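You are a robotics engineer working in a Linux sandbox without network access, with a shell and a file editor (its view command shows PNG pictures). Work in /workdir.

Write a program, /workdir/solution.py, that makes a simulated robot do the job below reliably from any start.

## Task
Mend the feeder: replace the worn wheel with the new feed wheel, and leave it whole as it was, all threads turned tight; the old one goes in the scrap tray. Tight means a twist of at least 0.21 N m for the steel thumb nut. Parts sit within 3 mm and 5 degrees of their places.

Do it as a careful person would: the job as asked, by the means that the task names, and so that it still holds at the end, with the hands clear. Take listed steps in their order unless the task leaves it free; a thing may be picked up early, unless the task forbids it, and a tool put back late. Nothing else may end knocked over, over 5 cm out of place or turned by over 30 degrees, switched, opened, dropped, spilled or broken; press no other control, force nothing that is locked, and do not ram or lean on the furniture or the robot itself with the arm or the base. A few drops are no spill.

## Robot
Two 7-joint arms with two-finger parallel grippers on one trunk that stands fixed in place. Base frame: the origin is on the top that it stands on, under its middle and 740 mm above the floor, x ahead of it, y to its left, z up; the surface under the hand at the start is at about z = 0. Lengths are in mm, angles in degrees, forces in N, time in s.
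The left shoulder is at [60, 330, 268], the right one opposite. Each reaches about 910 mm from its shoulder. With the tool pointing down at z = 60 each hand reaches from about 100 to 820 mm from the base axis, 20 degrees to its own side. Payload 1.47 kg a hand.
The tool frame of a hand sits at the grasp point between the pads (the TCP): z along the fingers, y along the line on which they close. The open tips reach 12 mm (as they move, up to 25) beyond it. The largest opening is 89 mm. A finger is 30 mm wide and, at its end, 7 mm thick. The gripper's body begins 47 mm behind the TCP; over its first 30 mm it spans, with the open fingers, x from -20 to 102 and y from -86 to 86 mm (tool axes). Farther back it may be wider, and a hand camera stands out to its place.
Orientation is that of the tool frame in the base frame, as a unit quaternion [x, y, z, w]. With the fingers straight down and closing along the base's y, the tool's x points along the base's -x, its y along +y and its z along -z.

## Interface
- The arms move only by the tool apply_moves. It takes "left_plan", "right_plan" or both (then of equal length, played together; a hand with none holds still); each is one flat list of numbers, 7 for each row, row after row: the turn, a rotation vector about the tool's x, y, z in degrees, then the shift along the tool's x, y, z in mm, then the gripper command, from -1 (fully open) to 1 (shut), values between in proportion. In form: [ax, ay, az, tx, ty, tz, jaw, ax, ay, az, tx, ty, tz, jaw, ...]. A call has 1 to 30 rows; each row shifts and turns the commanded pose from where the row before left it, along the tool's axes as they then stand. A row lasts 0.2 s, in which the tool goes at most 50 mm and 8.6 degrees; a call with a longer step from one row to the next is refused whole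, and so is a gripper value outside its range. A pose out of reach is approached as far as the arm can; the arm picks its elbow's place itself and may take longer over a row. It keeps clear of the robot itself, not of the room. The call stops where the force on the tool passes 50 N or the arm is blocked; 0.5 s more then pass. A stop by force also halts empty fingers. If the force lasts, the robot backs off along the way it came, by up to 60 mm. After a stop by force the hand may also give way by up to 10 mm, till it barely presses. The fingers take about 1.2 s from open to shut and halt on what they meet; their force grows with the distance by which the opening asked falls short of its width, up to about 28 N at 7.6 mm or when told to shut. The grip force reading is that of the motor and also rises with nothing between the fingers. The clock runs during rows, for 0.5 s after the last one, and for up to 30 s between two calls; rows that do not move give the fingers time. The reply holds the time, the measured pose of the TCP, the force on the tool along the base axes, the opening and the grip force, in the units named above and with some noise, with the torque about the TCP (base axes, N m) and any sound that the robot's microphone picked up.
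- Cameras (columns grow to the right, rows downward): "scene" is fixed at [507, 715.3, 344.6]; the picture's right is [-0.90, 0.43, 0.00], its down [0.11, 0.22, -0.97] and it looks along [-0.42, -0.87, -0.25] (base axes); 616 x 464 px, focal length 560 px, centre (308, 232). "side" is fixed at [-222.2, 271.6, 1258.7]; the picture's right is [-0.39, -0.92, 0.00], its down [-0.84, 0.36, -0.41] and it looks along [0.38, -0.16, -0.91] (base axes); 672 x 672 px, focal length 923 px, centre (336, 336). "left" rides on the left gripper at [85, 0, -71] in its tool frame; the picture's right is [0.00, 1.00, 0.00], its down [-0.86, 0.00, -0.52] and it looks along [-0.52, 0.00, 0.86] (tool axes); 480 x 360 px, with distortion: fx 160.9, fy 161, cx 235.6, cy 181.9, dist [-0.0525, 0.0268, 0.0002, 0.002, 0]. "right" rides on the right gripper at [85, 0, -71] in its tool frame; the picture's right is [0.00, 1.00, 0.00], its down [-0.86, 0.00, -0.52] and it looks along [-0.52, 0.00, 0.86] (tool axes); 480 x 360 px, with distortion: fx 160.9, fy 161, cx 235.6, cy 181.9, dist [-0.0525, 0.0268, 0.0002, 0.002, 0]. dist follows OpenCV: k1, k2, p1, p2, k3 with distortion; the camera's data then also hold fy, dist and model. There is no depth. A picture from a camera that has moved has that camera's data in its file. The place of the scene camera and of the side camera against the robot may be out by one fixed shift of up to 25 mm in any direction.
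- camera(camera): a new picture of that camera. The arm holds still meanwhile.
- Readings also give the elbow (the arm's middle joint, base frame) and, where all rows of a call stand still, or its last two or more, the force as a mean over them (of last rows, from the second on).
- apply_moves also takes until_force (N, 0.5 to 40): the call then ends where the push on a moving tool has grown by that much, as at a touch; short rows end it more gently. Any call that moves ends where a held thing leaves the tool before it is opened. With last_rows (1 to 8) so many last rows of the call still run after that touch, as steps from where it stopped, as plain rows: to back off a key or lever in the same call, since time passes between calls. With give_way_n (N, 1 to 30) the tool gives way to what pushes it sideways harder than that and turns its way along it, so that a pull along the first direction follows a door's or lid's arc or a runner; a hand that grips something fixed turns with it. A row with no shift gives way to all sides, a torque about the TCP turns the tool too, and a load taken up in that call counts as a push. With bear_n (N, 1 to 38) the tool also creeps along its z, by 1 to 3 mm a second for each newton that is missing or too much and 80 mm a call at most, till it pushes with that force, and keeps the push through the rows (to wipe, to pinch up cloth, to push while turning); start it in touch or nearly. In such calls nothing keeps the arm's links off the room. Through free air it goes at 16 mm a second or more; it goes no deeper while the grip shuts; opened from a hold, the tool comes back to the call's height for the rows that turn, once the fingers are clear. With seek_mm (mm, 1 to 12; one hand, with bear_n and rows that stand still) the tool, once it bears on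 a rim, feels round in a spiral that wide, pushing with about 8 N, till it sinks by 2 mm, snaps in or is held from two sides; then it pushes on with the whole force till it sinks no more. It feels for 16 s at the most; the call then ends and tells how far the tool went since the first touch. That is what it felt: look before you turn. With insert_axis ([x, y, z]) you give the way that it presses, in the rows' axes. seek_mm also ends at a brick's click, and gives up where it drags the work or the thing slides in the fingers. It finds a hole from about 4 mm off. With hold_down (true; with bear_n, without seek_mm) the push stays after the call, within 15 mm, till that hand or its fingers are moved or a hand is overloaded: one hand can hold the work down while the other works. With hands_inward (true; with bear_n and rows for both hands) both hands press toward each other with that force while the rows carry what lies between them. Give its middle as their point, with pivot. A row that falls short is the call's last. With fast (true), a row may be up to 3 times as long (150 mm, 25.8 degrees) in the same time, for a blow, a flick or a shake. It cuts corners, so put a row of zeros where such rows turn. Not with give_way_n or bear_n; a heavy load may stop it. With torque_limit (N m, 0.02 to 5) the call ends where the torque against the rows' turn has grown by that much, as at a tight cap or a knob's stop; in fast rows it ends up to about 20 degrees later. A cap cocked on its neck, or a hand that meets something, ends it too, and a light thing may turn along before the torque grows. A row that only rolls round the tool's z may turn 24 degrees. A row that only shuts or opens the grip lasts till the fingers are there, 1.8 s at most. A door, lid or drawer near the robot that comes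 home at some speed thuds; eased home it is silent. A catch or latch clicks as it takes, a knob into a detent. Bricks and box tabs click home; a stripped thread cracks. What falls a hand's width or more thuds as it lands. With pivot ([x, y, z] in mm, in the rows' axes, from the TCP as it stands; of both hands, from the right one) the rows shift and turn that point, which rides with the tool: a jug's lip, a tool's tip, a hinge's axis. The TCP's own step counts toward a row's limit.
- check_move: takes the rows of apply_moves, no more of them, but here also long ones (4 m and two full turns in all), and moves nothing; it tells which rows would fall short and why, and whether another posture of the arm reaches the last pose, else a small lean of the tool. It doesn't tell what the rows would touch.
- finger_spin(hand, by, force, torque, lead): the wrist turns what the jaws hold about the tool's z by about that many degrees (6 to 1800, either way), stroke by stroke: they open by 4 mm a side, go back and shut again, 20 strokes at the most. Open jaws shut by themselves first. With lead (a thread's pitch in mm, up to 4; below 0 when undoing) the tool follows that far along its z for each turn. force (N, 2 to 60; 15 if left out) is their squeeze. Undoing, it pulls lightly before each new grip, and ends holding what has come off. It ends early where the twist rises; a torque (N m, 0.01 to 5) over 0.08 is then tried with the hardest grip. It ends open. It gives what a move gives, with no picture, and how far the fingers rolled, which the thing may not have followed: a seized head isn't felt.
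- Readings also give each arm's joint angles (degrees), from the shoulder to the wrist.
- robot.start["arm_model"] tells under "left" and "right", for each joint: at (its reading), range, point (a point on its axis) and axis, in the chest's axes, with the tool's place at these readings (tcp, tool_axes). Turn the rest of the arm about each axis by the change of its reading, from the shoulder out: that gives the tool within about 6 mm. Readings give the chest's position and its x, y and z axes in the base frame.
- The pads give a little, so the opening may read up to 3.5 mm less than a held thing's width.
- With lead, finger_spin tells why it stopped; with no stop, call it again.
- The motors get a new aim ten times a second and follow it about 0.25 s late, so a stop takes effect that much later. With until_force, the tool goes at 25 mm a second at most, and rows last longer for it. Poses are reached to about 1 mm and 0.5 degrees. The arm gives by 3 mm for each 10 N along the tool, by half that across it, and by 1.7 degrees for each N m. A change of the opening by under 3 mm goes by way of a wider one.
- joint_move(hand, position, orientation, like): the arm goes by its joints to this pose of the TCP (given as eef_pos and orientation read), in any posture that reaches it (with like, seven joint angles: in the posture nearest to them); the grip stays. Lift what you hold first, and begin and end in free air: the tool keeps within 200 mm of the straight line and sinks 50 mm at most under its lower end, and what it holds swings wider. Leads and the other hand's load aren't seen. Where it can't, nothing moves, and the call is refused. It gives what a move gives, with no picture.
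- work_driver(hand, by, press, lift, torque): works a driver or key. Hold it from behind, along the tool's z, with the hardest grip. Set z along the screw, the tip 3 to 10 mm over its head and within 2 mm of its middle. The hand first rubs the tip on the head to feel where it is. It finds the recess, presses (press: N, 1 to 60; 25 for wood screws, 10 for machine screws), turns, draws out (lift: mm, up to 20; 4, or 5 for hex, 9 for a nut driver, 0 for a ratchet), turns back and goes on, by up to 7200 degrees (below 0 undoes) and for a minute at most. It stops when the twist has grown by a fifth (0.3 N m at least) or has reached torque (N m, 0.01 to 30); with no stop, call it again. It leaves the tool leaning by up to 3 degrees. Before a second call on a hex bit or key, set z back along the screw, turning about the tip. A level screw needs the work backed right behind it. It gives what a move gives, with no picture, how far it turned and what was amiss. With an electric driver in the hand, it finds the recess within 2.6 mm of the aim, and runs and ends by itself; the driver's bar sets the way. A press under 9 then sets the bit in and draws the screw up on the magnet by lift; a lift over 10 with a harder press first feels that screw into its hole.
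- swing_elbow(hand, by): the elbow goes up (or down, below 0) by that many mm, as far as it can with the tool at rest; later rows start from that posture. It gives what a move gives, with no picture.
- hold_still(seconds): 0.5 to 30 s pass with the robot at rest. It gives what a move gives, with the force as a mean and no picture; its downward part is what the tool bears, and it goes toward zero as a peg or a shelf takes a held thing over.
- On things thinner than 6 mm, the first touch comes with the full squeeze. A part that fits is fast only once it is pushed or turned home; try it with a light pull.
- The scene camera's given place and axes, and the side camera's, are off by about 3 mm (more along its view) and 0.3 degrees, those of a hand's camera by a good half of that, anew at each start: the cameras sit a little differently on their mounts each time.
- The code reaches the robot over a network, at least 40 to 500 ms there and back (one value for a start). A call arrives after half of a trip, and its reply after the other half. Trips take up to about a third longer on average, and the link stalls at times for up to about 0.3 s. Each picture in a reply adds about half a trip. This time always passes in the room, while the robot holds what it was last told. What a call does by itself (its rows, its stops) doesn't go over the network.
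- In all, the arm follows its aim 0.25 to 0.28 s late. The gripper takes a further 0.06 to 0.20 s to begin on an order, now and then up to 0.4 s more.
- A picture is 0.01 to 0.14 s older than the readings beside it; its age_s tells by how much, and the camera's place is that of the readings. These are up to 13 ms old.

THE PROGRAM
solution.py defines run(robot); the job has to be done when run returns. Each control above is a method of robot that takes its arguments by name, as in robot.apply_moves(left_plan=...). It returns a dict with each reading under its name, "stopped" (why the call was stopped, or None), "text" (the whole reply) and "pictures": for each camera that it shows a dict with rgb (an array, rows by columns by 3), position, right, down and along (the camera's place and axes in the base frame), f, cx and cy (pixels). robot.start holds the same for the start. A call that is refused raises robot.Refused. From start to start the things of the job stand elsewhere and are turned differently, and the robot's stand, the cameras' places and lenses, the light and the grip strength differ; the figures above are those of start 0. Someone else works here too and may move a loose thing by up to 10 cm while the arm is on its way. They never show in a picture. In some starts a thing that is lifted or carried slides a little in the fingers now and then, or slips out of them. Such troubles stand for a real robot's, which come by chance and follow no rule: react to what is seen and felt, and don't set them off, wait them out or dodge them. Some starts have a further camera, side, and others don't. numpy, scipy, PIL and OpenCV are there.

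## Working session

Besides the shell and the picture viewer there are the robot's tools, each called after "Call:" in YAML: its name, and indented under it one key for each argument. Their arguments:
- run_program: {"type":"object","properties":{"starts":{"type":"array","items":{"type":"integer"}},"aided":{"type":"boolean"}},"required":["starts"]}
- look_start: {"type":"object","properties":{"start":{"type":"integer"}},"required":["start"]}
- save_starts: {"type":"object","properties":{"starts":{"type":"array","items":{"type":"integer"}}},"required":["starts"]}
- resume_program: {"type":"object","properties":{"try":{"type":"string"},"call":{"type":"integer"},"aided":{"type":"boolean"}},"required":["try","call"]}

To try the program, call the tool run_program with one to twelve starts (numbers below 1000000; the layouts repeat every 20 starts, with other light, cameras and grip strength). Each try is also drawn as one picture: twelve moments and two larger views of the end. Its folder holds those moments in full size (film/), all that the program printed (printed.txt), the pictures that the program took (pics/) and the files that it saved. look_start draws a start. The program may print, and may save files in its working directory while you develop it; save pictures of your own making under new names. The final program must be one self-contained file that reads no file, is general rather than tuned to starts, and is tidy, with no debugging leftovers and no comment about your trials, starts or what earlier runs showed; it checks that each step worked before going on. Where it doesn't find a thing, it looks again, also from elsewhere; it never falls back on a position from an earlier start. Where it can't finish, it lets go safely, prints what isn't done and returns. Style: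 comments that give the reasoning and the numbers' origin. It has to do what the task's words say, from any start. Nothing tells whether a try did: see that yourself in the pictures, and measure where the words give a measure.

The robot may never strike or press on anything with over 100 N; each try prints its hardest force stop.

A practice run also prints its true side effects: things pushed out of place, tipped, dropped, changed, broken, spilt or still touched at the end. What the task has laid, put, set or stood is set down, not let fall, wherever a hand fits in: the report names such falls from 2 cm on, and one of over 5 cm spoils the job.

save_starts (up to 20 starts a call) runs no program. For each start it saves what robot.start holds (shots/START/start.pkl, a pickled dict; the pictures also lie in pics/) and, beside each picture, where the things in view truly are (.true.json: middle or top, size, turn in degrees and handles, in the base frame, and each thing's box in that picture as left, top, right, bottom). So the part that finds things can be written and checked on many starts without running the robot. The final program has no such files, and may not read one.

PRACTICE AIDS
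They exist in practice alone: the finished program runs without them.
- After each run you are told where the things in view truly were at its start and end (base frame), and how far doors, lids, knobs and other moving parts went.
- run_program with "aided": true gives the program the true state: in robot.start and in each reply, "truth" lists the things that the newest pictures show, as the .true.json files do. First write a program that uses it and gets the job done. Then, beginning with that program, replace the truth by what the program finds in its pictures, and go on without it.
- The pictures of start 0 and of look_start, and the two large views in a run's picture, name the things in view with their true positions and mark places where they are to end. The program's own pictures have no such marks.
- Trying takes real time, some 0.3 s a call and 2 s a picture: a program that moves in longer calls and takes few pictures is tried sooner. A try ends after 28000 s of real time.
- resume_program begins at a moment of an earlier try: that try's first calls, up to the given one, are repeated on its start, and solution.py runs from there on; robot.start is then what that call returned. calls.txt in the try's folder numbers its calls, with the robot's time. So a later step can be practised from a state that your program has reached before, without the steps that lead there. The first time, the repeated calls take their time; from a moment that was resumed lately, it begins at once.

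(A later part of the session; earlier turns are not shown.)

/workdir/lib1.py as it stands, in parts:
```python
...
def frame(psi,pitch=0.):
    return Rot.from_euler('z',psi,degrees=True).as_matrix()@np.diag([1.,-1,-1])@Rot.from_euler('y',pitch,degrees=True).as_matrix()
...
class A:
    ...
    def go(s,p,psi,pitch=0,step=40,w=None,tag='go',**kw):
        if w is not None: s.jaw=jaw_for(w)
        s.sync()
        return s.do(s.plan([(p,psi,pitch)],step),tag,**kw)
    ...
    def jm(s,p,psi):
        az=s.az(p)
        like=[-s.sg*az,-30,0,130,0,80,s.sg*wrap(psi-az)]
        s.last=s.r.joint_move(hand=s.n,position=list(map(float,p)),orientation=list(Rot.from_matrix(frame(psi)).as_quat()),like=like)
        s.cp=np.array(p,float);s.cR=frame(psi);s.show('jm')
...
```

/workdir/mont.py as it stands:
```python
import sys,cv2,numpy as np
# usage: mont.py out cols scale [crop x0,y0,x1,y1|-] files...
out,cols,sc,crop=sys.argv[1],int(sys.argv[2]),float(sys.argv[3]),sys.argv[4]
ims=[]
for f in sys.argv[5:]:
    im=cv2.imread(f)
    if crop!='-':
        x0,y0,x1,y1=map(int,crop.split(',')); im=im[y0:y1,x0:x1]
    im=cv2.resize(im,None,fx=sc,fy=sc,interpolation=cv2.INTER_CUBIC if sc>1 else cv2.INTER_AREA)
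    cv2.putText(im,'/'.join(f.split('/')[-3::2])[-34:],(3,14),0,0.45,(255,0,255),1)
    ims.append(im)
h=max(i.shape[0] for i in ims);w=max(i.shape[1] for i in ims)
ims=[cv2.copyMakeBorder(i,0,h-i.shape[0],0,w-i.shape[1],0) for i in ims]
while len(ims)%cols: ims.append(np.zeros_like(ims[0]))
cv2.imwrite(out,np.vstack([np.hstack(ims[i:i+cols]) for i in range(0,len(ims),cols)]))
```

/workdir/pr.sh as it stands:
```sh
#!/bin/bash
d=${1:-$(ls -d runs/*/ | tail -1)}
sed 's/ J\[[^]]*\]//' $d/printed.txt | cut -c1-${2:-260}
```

View /workdir/v/a.png

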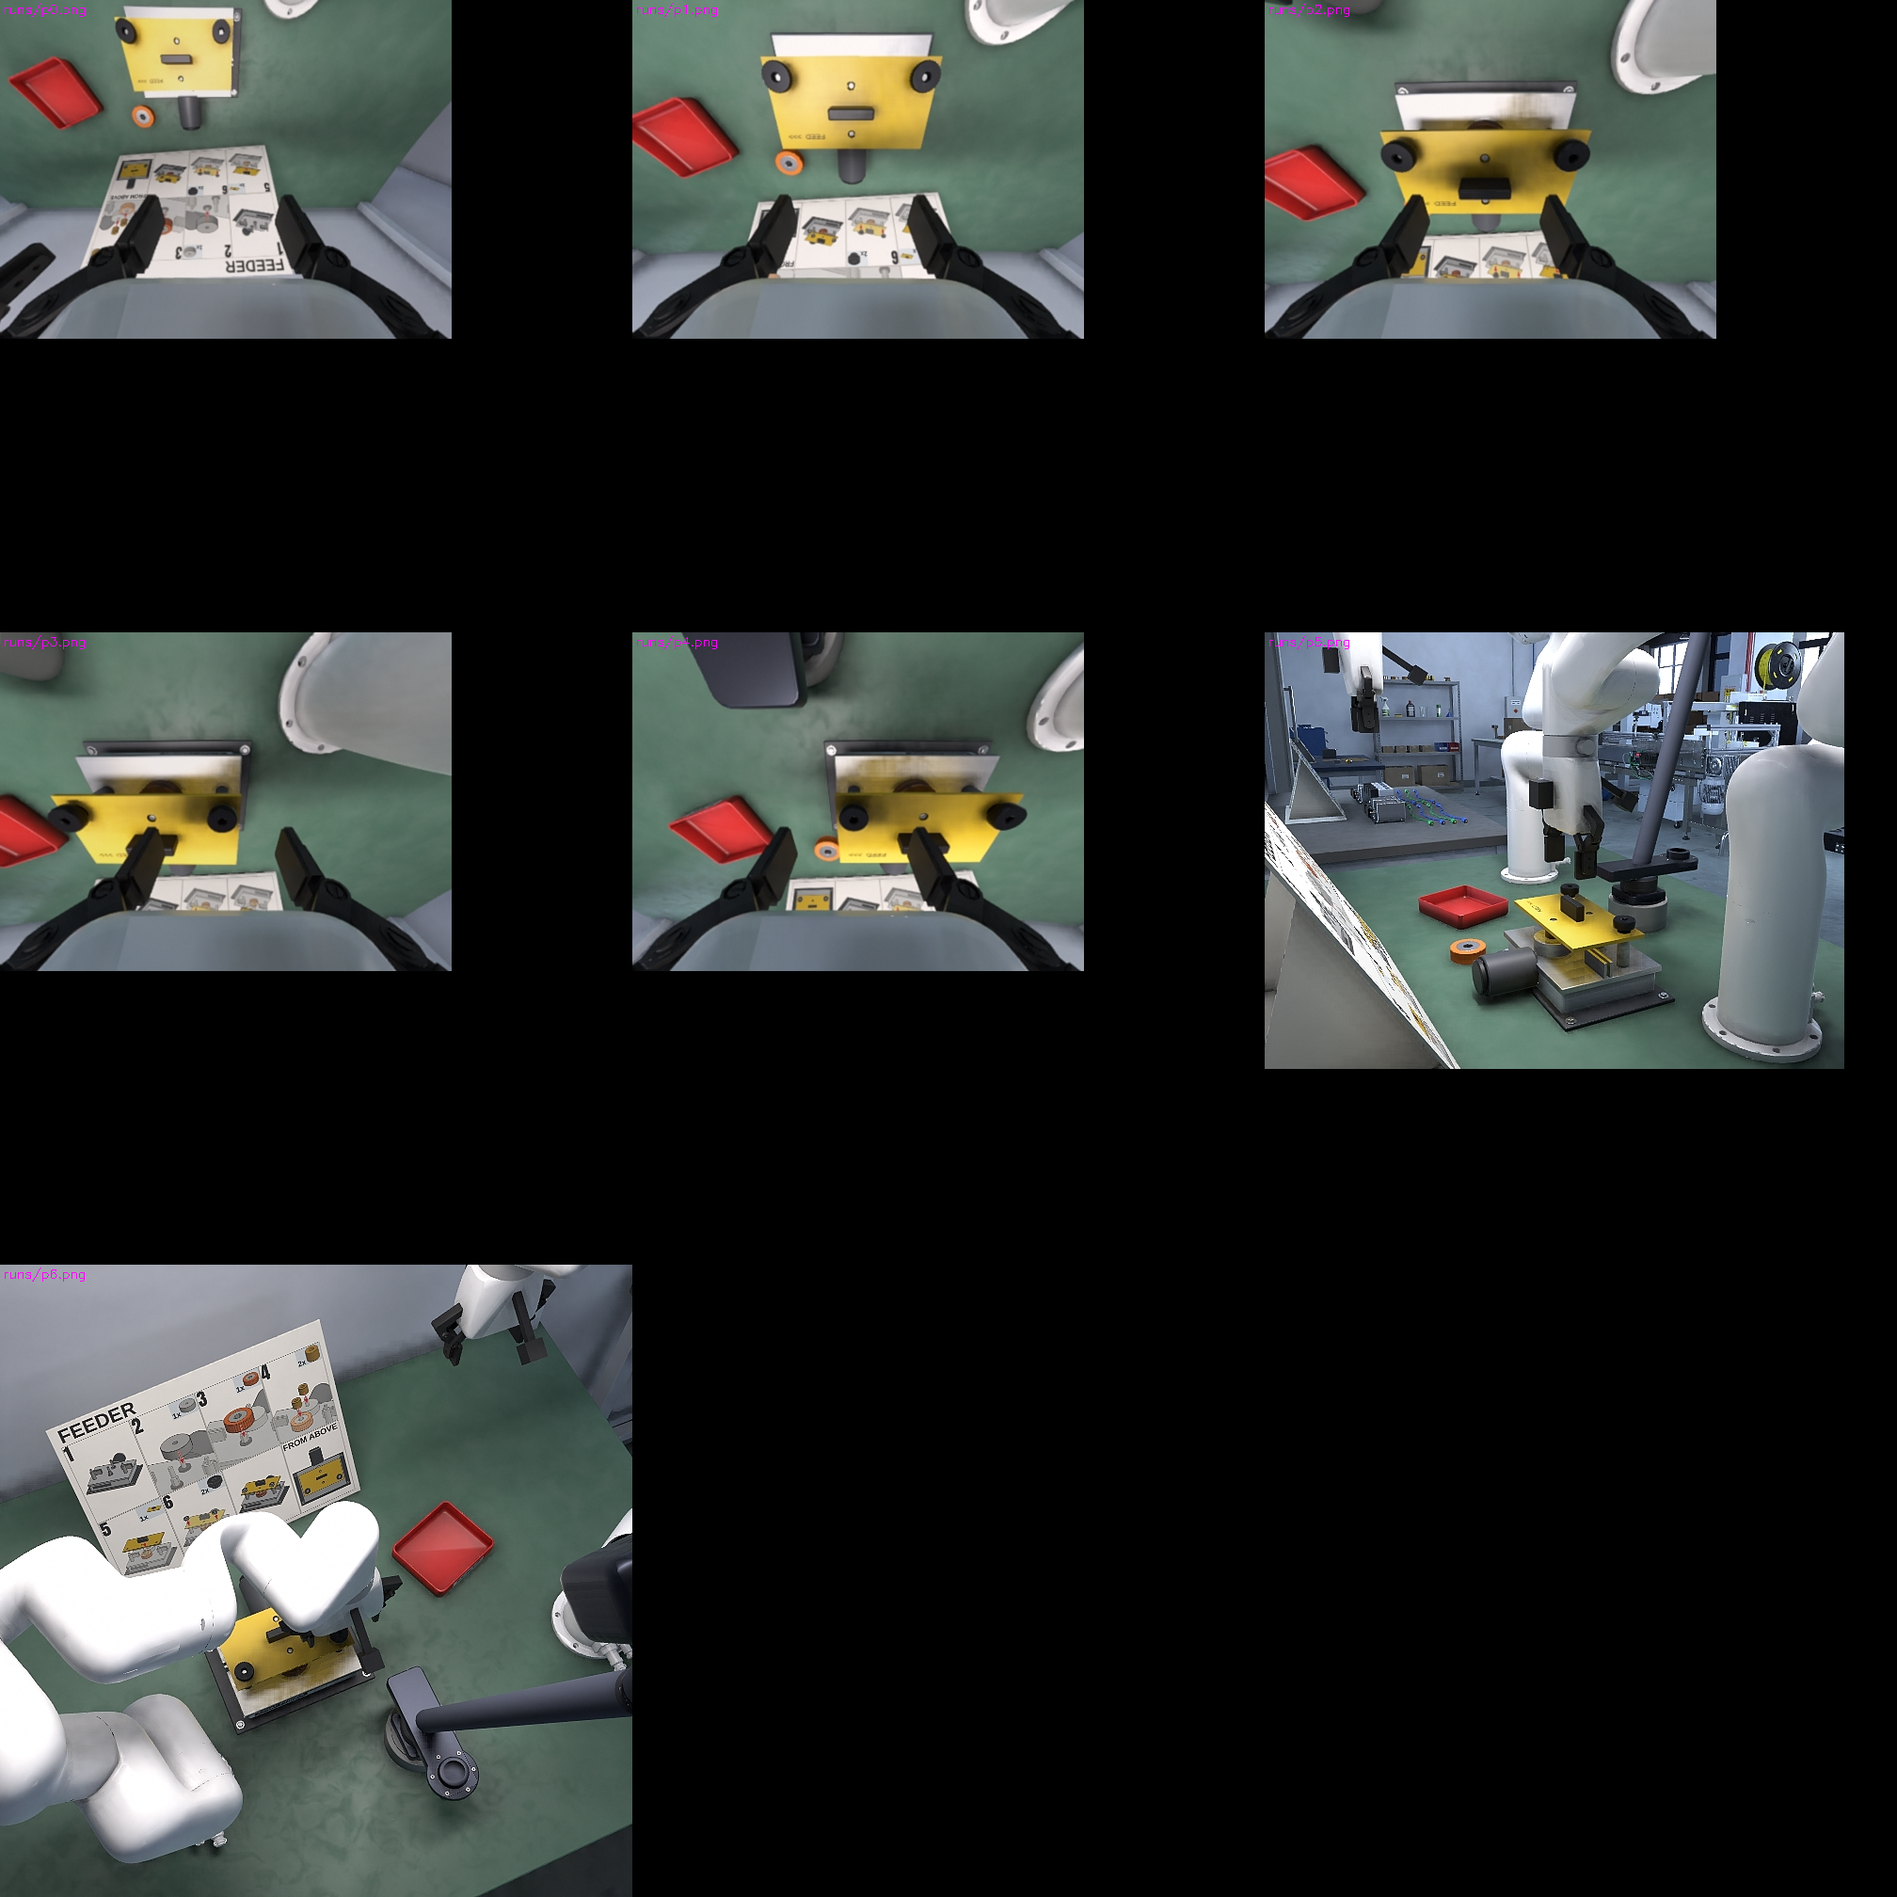

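View /workdir/v/b.png

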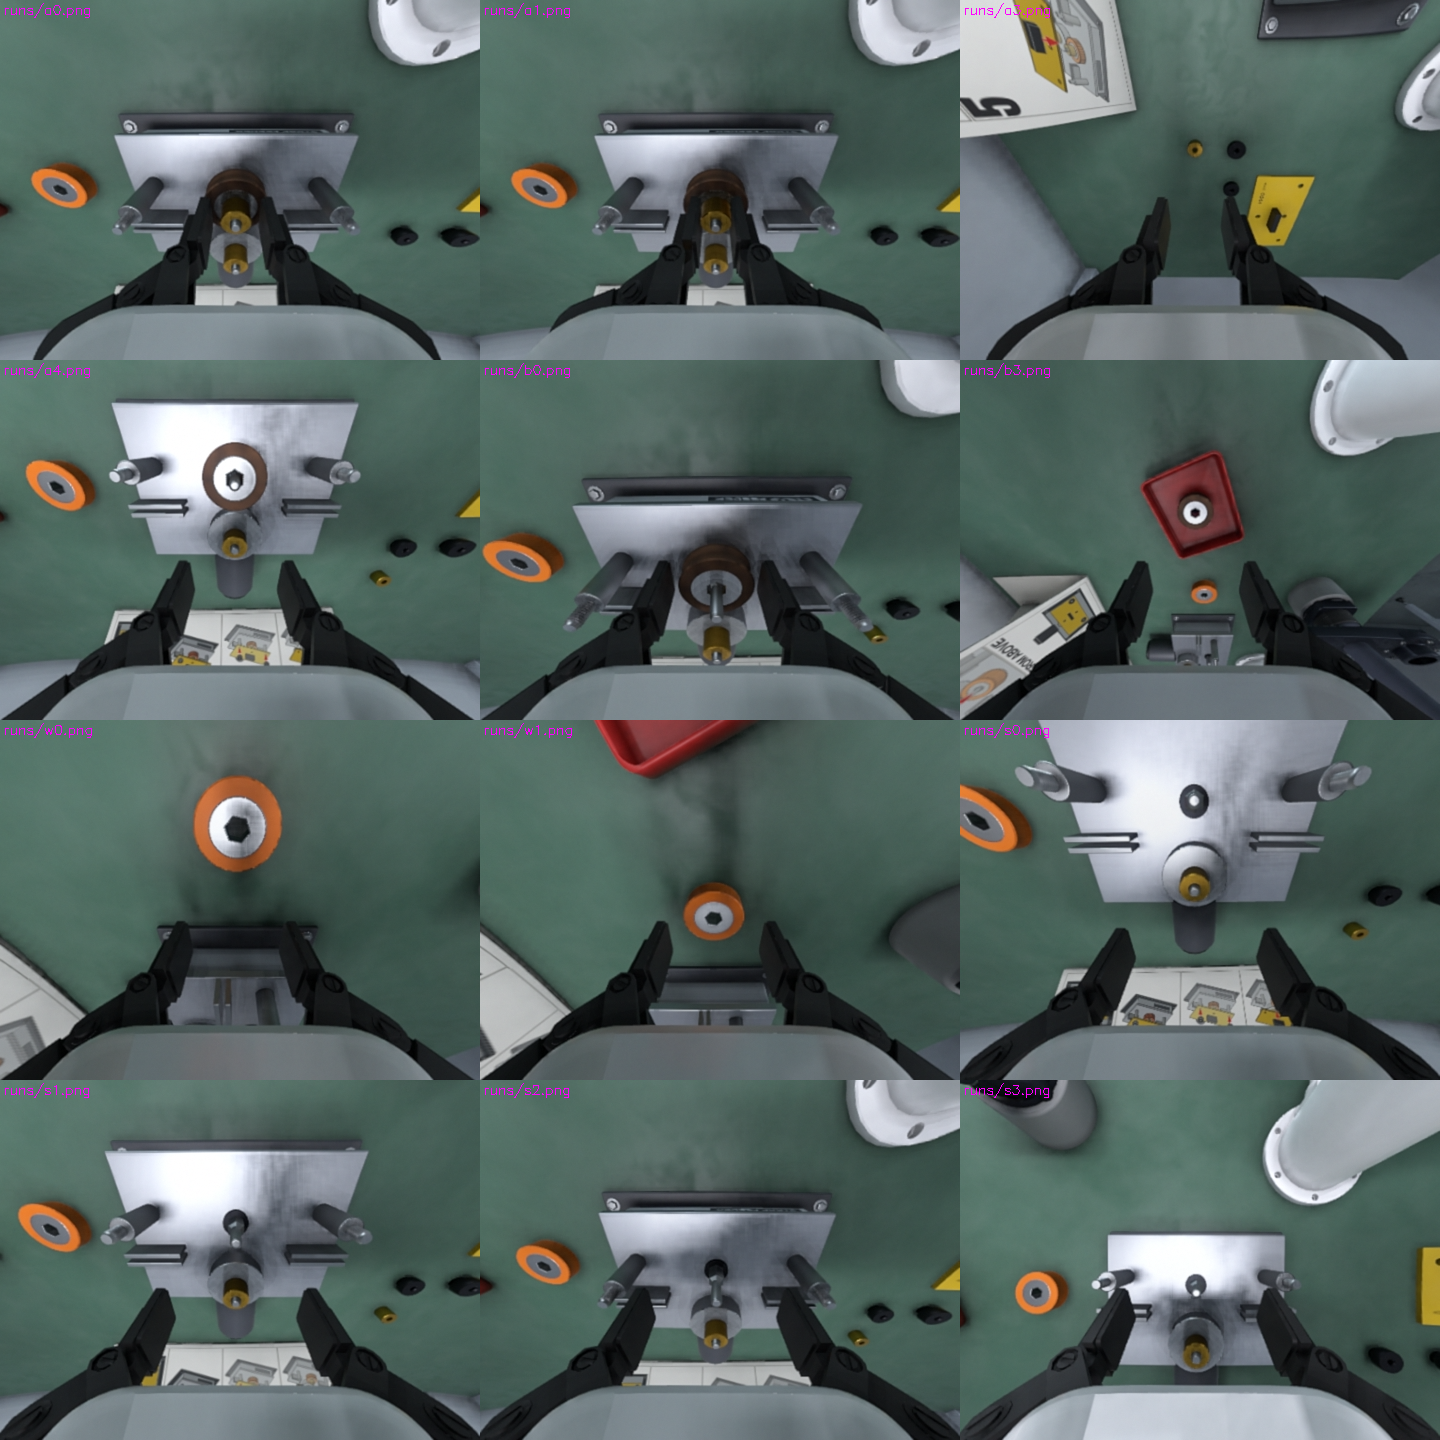

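```bash
cd /workdir; python3 mont.py v/a.png 5 0.62 - $(for i in $(seq 0 19); do echo shots/$i/pics/000_left.png; done); ./pr.sh runs/010_start12 200 | tail -75 | cut -c1-170
```

```text
[88.3] fine1 p[212.2 108.1 132.7] e[ 0.34 -0.46 -0.44] psi 64.5 tl[0. 0.] F[ 0.3 -0.1 -0.6] T[ 0.01 -0.03  0.01] w27.7 g27.5
[90.3] down p[212.  108.2 127.1] e[0. 0. 0.] psi 64.5 tl[-0.06  0.1 ] F[2.1 1.4 0.5] T[0.08 0.1  0.04] w27.7 g27.9 STOP=stopped in row 7 (left hand): the force on the too
      true [('mb nut', [212.0, 252.0, 97.0], -90.0, 0), ('mb nut', [212.0, 108.0, 105.0], 147.0, 0)]
[93.0] turn p[212.1 107.9 126.1] e[ 0.1  -0.3  -0.33] psi -175.4 tl[0.11 0.  ] F[-0.4 -0.6 -0.3] T[0.05 0.01 0.04] w27.7 g27.8
[93.8] pull p[212.1 107.9 126.1] e[ 0.1  -0.3  -1.83] psi -175.5 tl[0.11 0.  ] F[ 0.3 -1.4 -3.3] T[ 0.01 -0.02 -0.01] w27.7 g27.9
      true [('mb nut', [212.0, 252.0, 97.0], -90.0, 0), ('mb nut', [212.0, 108.0, 104.0], -93.0, 0)]
[102.6] turn p[212.5 108.  124.8] e[ 0.7 -0.3 -1.3] psi -175.9 tl[0.11 0.  ] F[2.2 2.  0. ] T[ 0.02 -0.18  0.02] w25.9 g28.0
[110.6] turn p[212.4 108.  125.1] e[ 0.6 -0.8 -1. ] psi -176.1 tl[ 0.   -0.11] F[2.9 0.6 0.2] T[-0.01 -0.08  0.03] w27.6 g28.1
[118.4] turn p[211.9 107.9 124.5] e[-0.4  -1.1  -0.73] psi -176.1 tl[-0.35  0.1 ] F[-5.8  0.6  2.8] T[-0.03  0.08  0.07] w27.5 g28.2
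[127.2] turn p[211.  107.9 122.4] e[-1.4  -1.31 -2.1 ] psi -176.2 tl[-0.22 -0.24] F[-5.9 -5.2  1.2] T[-0.02  0.26  0.01] w26.2 g27.9
[135.9] turn p[213.3 108.  122.9] e[-0.1  -1.31 -2.4 ] psi -175.8 tl[-0.23 -0.01] F[-1.3  0.1  0.4] T[0.   0.04 0.02] w25.9 g27.9
[144.0] turn p[212.  108.2 122.7] e[-0.1  -1.1  -2.13] psi -176.0 tl[-0.11 -0.23] F[ 0.4 -2.8  0.1] T[0.06 0.04 0.01] w27.7 g28.5
[151.7] turn p[212.5 107.8 120.6] e[ 0.2  -0.51 -3.29] psi -175.9 tl[-0.    0.11] F[-0.4  0.   0.3] T[-0.02  0.09  0.03] w27.8 g28.0
[159.7] turn p[212.6 108.  121.4] e[ 0.8  -0.5  -3.09] psi -176.1 tl[0. 0.] F[ 3.1  0.8 -0.8] T[ 0.02 -0.18  0.04] w26.3 g28.0
[166.2] turn p[212.1 108.  120.9] e[0. 0. 0.] psi 17.6 tl[-0.24  0.08] F[-0.4  0.   0.3] T[ 0.04  0.04 -0.13] w26.0 g27.8 STOP=stopped in row 3 (left hand): the torque gr
      true [('mb nut', [212.0, 252.0, 97.0], -90.0, 0), ('mb nut', [212.0, 108.0, 97.0], 130.0, 0)]
[169.2] fine1 p[212.3 107.7 118.5] e[ 0.58 -0.23  0.01] psi 4.5 tl[0.34 0.01] F[0.5 0.4 0.3] T[0.03 0.   0.01] w36.2 g0.1
[170.7] grip p[212.3 107.9 118.5] e[ 0.58 -0.03  0.01] psi 4.6 tl[0.11 0.12] F[ 0.6 -0.3  0.9] T[-0.03  0.03  0.07] w27.6 g27.9
[172.2] tight p[212.4 107.9 118.5] e[ 0.68 -0.03  0.01] psi 1.7 tl[0.11 0.  ] F[-0.1 -0.9 -0.1] T[ 0.07 -0.06  0.1 ] w27.6 g28.5
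[173.8] tight p[212.5 107.9 118.5] e[ 0.78 -0.03  0.01] psi -1.3 tl[ 0.11 -0.  ] F[ 0.7 -1.  -0.8] T[0.05 0.   0.08] w27.6 g28.2
[175.4] tight p[212.4 107.8 118.5] e[ 0.68 -0.13  0.01] psi -4.4 tl[0.23 0.11] F[-0.3  0.9  1.4] T[ 0.01 -0.04  0.17] w28.0 g28.1
      true [('mb nut', [212.0, 252.0, 97.0], -90.0, 0), ('mb nut', [212.0, 108.0, 97.0], 128.0, 0)]
[177.1] tight p[212.6 107.8 118.5] e[ 0.88 -0.13  0.01] psi -7.6 tl[0.24 0.1 ] F[ 0.2 -0.3  0.9] T[-0.08  0.04  0.19] w28.0 g27.7
[178.7] tight p[212.1 107.8 118.4] e[ 0.38 -0.13 -0.09] psi -10.4 tl[-0.1   0.12] F[ 0.3  0.5 -0.2] T[ 0.05 -0.01  0.07] w28.0 g27.7
[180.3] tight p[212.1 107.8 118.4] e[ 0.38 -0.13 -0.09] psi -13.4 tl[-0.1   0.13] F[-1.   0.7  0.4] T[-0.06 -0.01  0.13] w27.6 g27.8
      true [('mb nut', [212.0, 252.0, 97.0], -90.0, 0), ('mb nut', [212.0, 108.0, 97.0], 128.0, 0)]
[182.0] tight p[212.2 107.8 118.4] e[ 0.48 -0.13 -0.09] psi -16.4 tl[-0.1   0.13] F[-0.4  0.3 -0.3] T[-0.05 -0.02  0.06] w27.6 g27.6
[183.6] tight p[212.3 107.7 118.4] e[ 0.58 -0.23 -0.09] psi -19.5 tl[-0.09  0.13] F[0.7 0.4 0.7] T[ 0.03 -0.01  0.07] w27.1 g27.7
[185.2] tight p[212.2 107.8 118.4] e[ 0.48 -0.13 -0.09] psi -22.8 tl[-0.07  0.25] F[-0.5  0.1  0.7] T[-0.02  0.02 -0.01] w26.9 g27.4
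      true [('mb nut', [212.0, 252.0, 97.0], -90.0, 0), ('mb nut', [212.0, 108.0, 97.0], 128.0, 0)]
[186.9] tight p[212.2 107.8 118.5] e[ 0.48 -0.13  0.01] psi -25.8 tl[0.05 0.22] F[0.  0.7 0.2] T[ 0.   -0.03 -0.07] w26.2 g27.5
[188.5] tight p[212.3 107.7 118.5] e[ 0.58 -0.23  0.01] psi -28.4 tl[0.06 0.22] F[ 0.8 -0.9  0.2] T[0.05 0.01 0.03] w26.2 g27.5
[190.1] tight p[212.4 107.6 118.5] e[ 0.68 -0.33  0.01] psi -31.2 tl[0.06 0.22] F[ 0.4 -0.4  0.3] T[0.02 0.03 0.33] w26.2 g28.2
      true [('mb nut', [212.0, 252.0, 97.0], -90.0, 0), ('mb nut', [212.0, 108.0, 97.0], 127.0, 0)]
[191.8] tight p[212.2 107.7 118.5] e[ 0.48 -0.23  0.01] psi -34.0 tl[0.07 0.22] F[ 0.  -0.5  0.7] T[-0.03  0.03  0.28] w26.2 g28.4
[193.4] tight p[212.3 107.6 118.4] e[ 0.58 -0.33 -0.09] psi -37.1 tl[0.04 0.11] F[ 0.5 -1.1 -0.2] T[-0.05 -0.01  0.28] w26.2 g27.8
[195.0] tight p[212.3 107.6 118.4] e[ 0.58 -0.33 -0.09] psi -40.2 tl[0.15 0.07] F[-0.1 -3.4  0.4] T[-0.01 -0.02  0.31] w26.3 g28.2
      true [('mb nut', [212.0, 252.0, 97.0], -90.0, 0), ('mb nut', [212.0, 108.0, 97.0], 120.0, 0)]
[196.7] tight p[212.1 107.8 118.4] e[ 0.38 -0.13 -0.09] psi -42.8 tl[ 0.17 -0.19] F[-0.3  0.4  0.8] T[-0.01  0.07  0.37] w26.3 g27.9
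[198.3] tight p[212.1 107.7 118.4] e[ 0.38 -0.23 -0.09] psi -46.0 tl[ 0.06 -0.15] F[-0.6  0.2  0.3] T[ 0.03 -0.01  0.28] w26.9 g27.6
[199.9] tight p[212.1 107.7 118.4] e[ 0.38 -0.23 -0.09] psi -49.2 tl[ 0.21 -0.1 ] F[0.  0.2 0.4] T[-0.1   0.1   0.23] w27.5 g28.0
      true [('mb nut', [212.0, 252.0, 97.0], -90.0, 0), ('mb nut', [212.0, 108.0, 97.0], 119.0, 0)]
[201.6] tight p[212.1 107.7 118.4] e[ 0.38 -0.23 -0.09] psi -52.1 tl[ 0.21 -0.1 ] F[-0.8 -0.2 -0.4] T[ 0.01 -0.05  0.32] w27.4 g27.4
[203.2] tight p[212.1 107.6 118.4] e[ 0.38 -0.33 -0.09] psi -55.0 tl[ 0.25 -0.26] F[ 0.3 -0.4  0. ] T[ 0.08 -0.03  0.15] w27.4 g27.7
[204.8] tight p[212.1 107.6 118.3] e[ 0.38 -0.33 -0.19] psi -58.5 tl[ 0.3  -0.17] F[-0.2 -1.   0.1] T[-0.06  0.04  0.1 ] w28.0 g27.4
      true [('mb nut', [212.0, 252.0, 97.0], -90.0, 0), ('mb nut', [212.0, 108.0, 97.0], 118.0, 0)]
[206.4] tight p[212.1 107.5 118.3] e[ 0.38 -0.43 -0.19] psi -61.3 tl[0.18 0.3 ] F[-0.6 -0.2  0.3] T[-0.04  0.02  0.11] w28.0 g27.7
: [[1.0, 0.0, 0.0], [0.0, 1.0, 0.0], [0.0, 0.0, 1.0]] dict_keys(['stopped', 'text', 'time_s', 'left_eef_pos', 'left_orientation', 'left_wrist_force', 'left_mean force', '
[207.7] grip p[212.1 107.5 118.3] e[ 0.38 -0.43 -0.19] psi -61.8 tl[0.18 0.29] F[-0.1  0.1  0.5] T[-0.02 -0.04 -0.01] w36.1 g0.1
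[209.0] grip p[212.1 107.5 118.3] e[ 0.38 -0.43 -0.19] psi -61.8 tl[0.18 0.29] F[ 0.3 -0.7  1.1] T[ 0.04 -0.05 -0.14] w28.2 g28.1
[210.6] loose p[212.1 107.5 118.3] e[ 0.38 -0.43 -0.19] psi -58.7 tl[0.17 0.3 ] F[ 0.2  0.7 -1.1] T[-0.07  0.05 -0.09] w28.2 g27.6
[212.2] loose p[212.2 107.5 118.3] e[ 0.48 -0.43 -0.19] psi -55.7 tl[0.21 0.15] F[ 0.1  0.2 -0.6] T[-0.02 -0.03 -0.12] w27.6 g28.4
      true [('mb nut', [212.0, 252.0, 97.0], -90.0, 0), ('mb nut', [212.0, 108.0, 97.0], 119.0, 0)]
[213.9] loose p[212.2 107.5 118.2] e[ 0.48 -0.43 -0.29] psi -52.8 tl[0.05 0.1 ] F[0.4 0.2 0.7] T[0.05 0.   0.02] w27.6 g28.1
[215.5] loose p[212.3 107.6 118.2] e[ 0.58 -0.33 -0.29] psi -49.5 tl[0.05 0.1 ] F[ 0.4 -0.6  0.5] T[ 0.02 -0.04 -0.09] w27.1 g28.2
      true [('mb nut', [212.0, 252.0, 97.0], -90.0, 0), ('mb nut', [212.0, 108.0, 97.0], 119.0, 0)]
[217.2] loose p[212.3 107.6 118.2] e[ 0.58 -0.33 -0.29] psi -46.7 tl[ 0. -0.] F[-0.1 -0.2 -0.5] T[-0.06  0.04 -0.01] w27.1 g27.6
[218.8] loose p[212.3 107.6 118.2] e[ 0.58 -0.33 -0.29] psi -43.4 tl[ 0. -0.] F[ 0.3 -0.7 -0.1] T[-0.03  0.06  0.15] w26.3 g27.8
      true [('mb nut', [212.0, 252.0, 97.0], -90.0, 0), ('mb nut', [212.0, 108.0, 97.0], 119.0, 0)]
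[220.5] loose p[212.4 107.6 118.2] e[ 0.68 -0.33 -0.29] psi -40.7 tl[-0.04 -0.11] F[ 0.  -0.1 -0.3] T[ 0.01 -0.08 -0.1 ] w26.1 g27.7
[222.1] loose p[212.3 107.8 118.1] e[ 0.58 -0.13 -0.39] psi -38.0 tl[ 0.07 -0.15] F[-1.4 -2.7  0.5] T[-0.1  -0.04 -0.15] w26.1 g27.7
      true [('mb nut', [212.0, 252.0, 97.0], -90.0, 0), ('mb nut', [212.0, 108.0, 97.0], 119.0, 0)]
[223.8] loose p[212.1 107.9 118.1] e[ 0.38 -0.03 -0.39] psi -35.0 tl[-0.07 -0.22] F[1.  1.2 0.2] T[ 0.   -0.05 -0.03] w26.1 g28.0
[225.4] loose p[212.1 107.9 118.1] e[ 0.38 -0.03 -0.39] psi -31.9 tl[ 0.08 -0.14] F[-0.6  1.   0.5] T[ 0.05 -0.07 -0.2 ] w26.1 g28.4
      true [('mb nut', [212.0, 252.0, 97.0], -90.0, 0), ('mb nut', [212.0, 108.0, 97.0], 124.0, 0)]
[227.1] loose p[212.1 107.9 118.1] e[ 0.38 -0.03 -0.39] psi -29.0 tl[ 0.08 -0.14] F[-0.4 -0.6 -0.8] T[ 0.01  0.06 -0.26] w26.1 g28.1
[228.7] loose p[212.1 107.9 118.1] e[ 0.38 -0.03 -0.39] psi -25.8 tl[ 0.11 -0.03] F[ 0.4 -0.5  0. ] T[-0.01  0.   -0.1 ] w26.1 g27.6
      true [('mb nut', [212.0, 252.0, 97.0], -90.0, 0), ('mb nut', [212.0, 108.0, 97.0], 130.0, 0)]
[230.0] grip p[212.1 107.9 118.1] e[ 0.38 -0.03 -0.39] psi -25.8 tl[ 0.11 -0.03] F[ 0.3 -1.2 -0.9] T[ 0.02 -0.01 -0.03] w36.3 g0.0
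[231.0] dz p[211.9 108.9 158.6] e[0.18 0.97 0.11] psi -25.8 tl[ 0.22 -0.05] F[ 0.4  0.8 -0.2] T[-0.03  0.01  0.01] w36.3 g0.1
```

View /workdir/v/a.png

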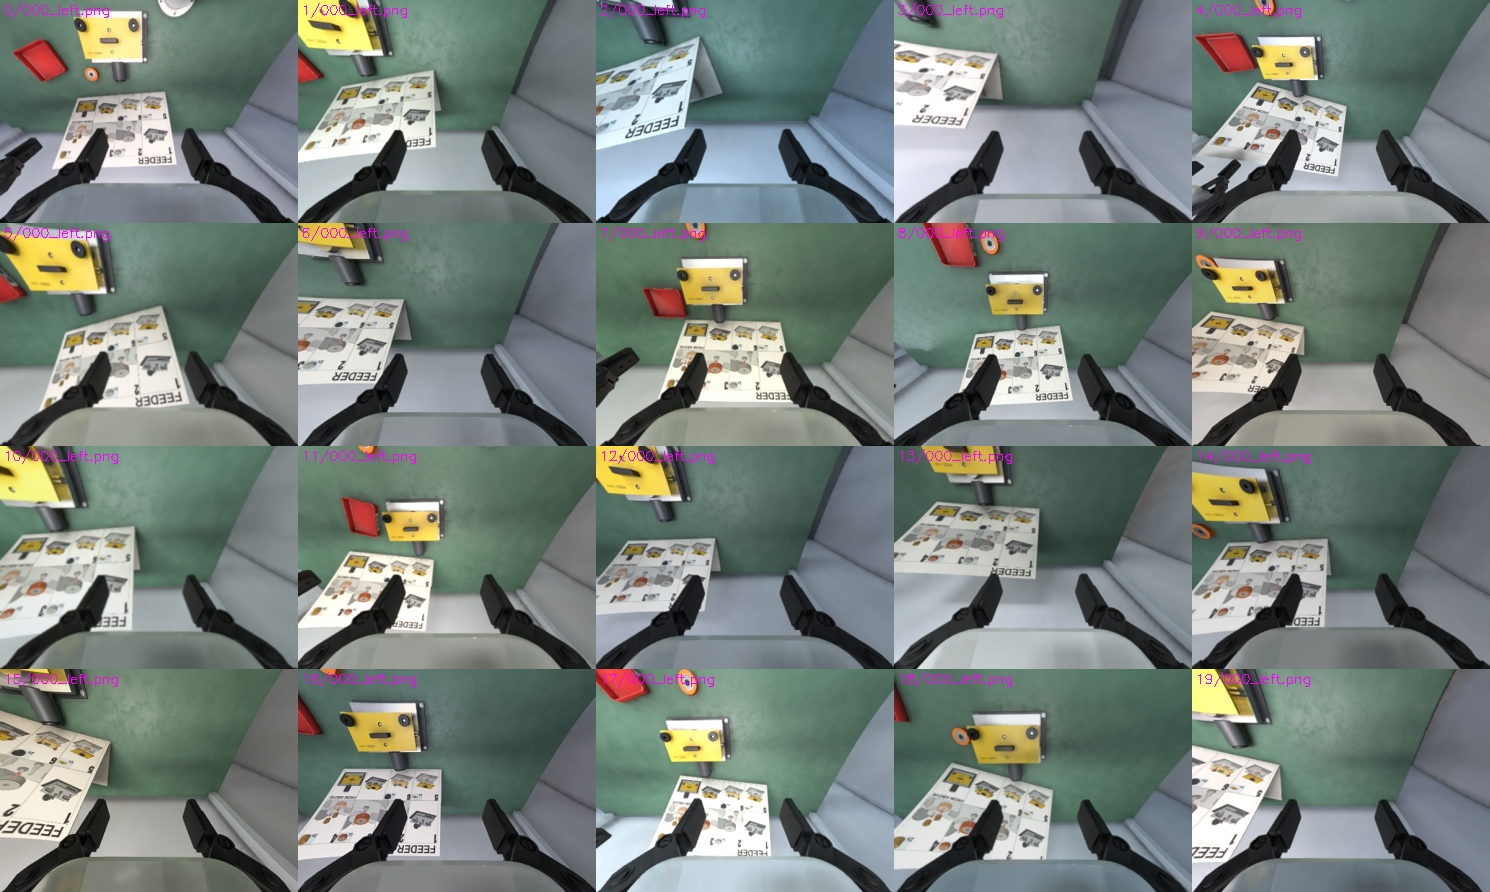

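```bash
cd /workdir; cat > s1.py <<'EOF'
def run(robot):
    L=A(robot,'left');R=A(robot,'right')
    n=[0]
    def pic(name,cam='left'):
        r=robot.camera(camera=cam); r['pose']=(L.p,L.R,L.w); pickle.dump(r,open(name+'.pkl','wb')); return r
    pickle.dump(robot.start,open('start.pkl','wb'))
    R.go([*R.p[:2],360],180,tag=None); L.go([*L.p[:2],360],180,tag=None)
    R.jm([330,-560,350],-40)
    L.jm([290,100,330],0)
    r=pic('ov0')
    T={}
    def note(r):
        for t in r['truth']:
            if 'centre' in t: T[t['name']]=t
    note(robot.start);note(r)
    L.go([230,200,310],-90); note(pic('ov1'))
    c=np.array(T['feeder cover']['centre'][:2],float)
    az=L.az(c)
    for i,(d,z) in enumerate(((-110,150),(0,150),(110,150))):
        psi=az+d; u=frame(psi)[:2,0]
        L.go([*(c-55*u),max(z,170) if i==0 else z],psi,w=50)
        note(pic('cal%d'%i))
    L.go([*c,170],0)
    w=np.array(T['feed wheel']['centre'][:2],float)
    if np.hypot(*(w-[60,330]))>150:
        L.go([*w,170],L.az(w)+40,w=70); note(pic('wh0'))
    L.go([220,330,170],0); note(pic('ov2'))
    L.go([200,450,250],60); note(pic('ov3'))
    pickle.dump(T,open('T.pkl','wb'))
EOF
cat lib1.py s1.py > solution.py
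```

```text
(no output)
```

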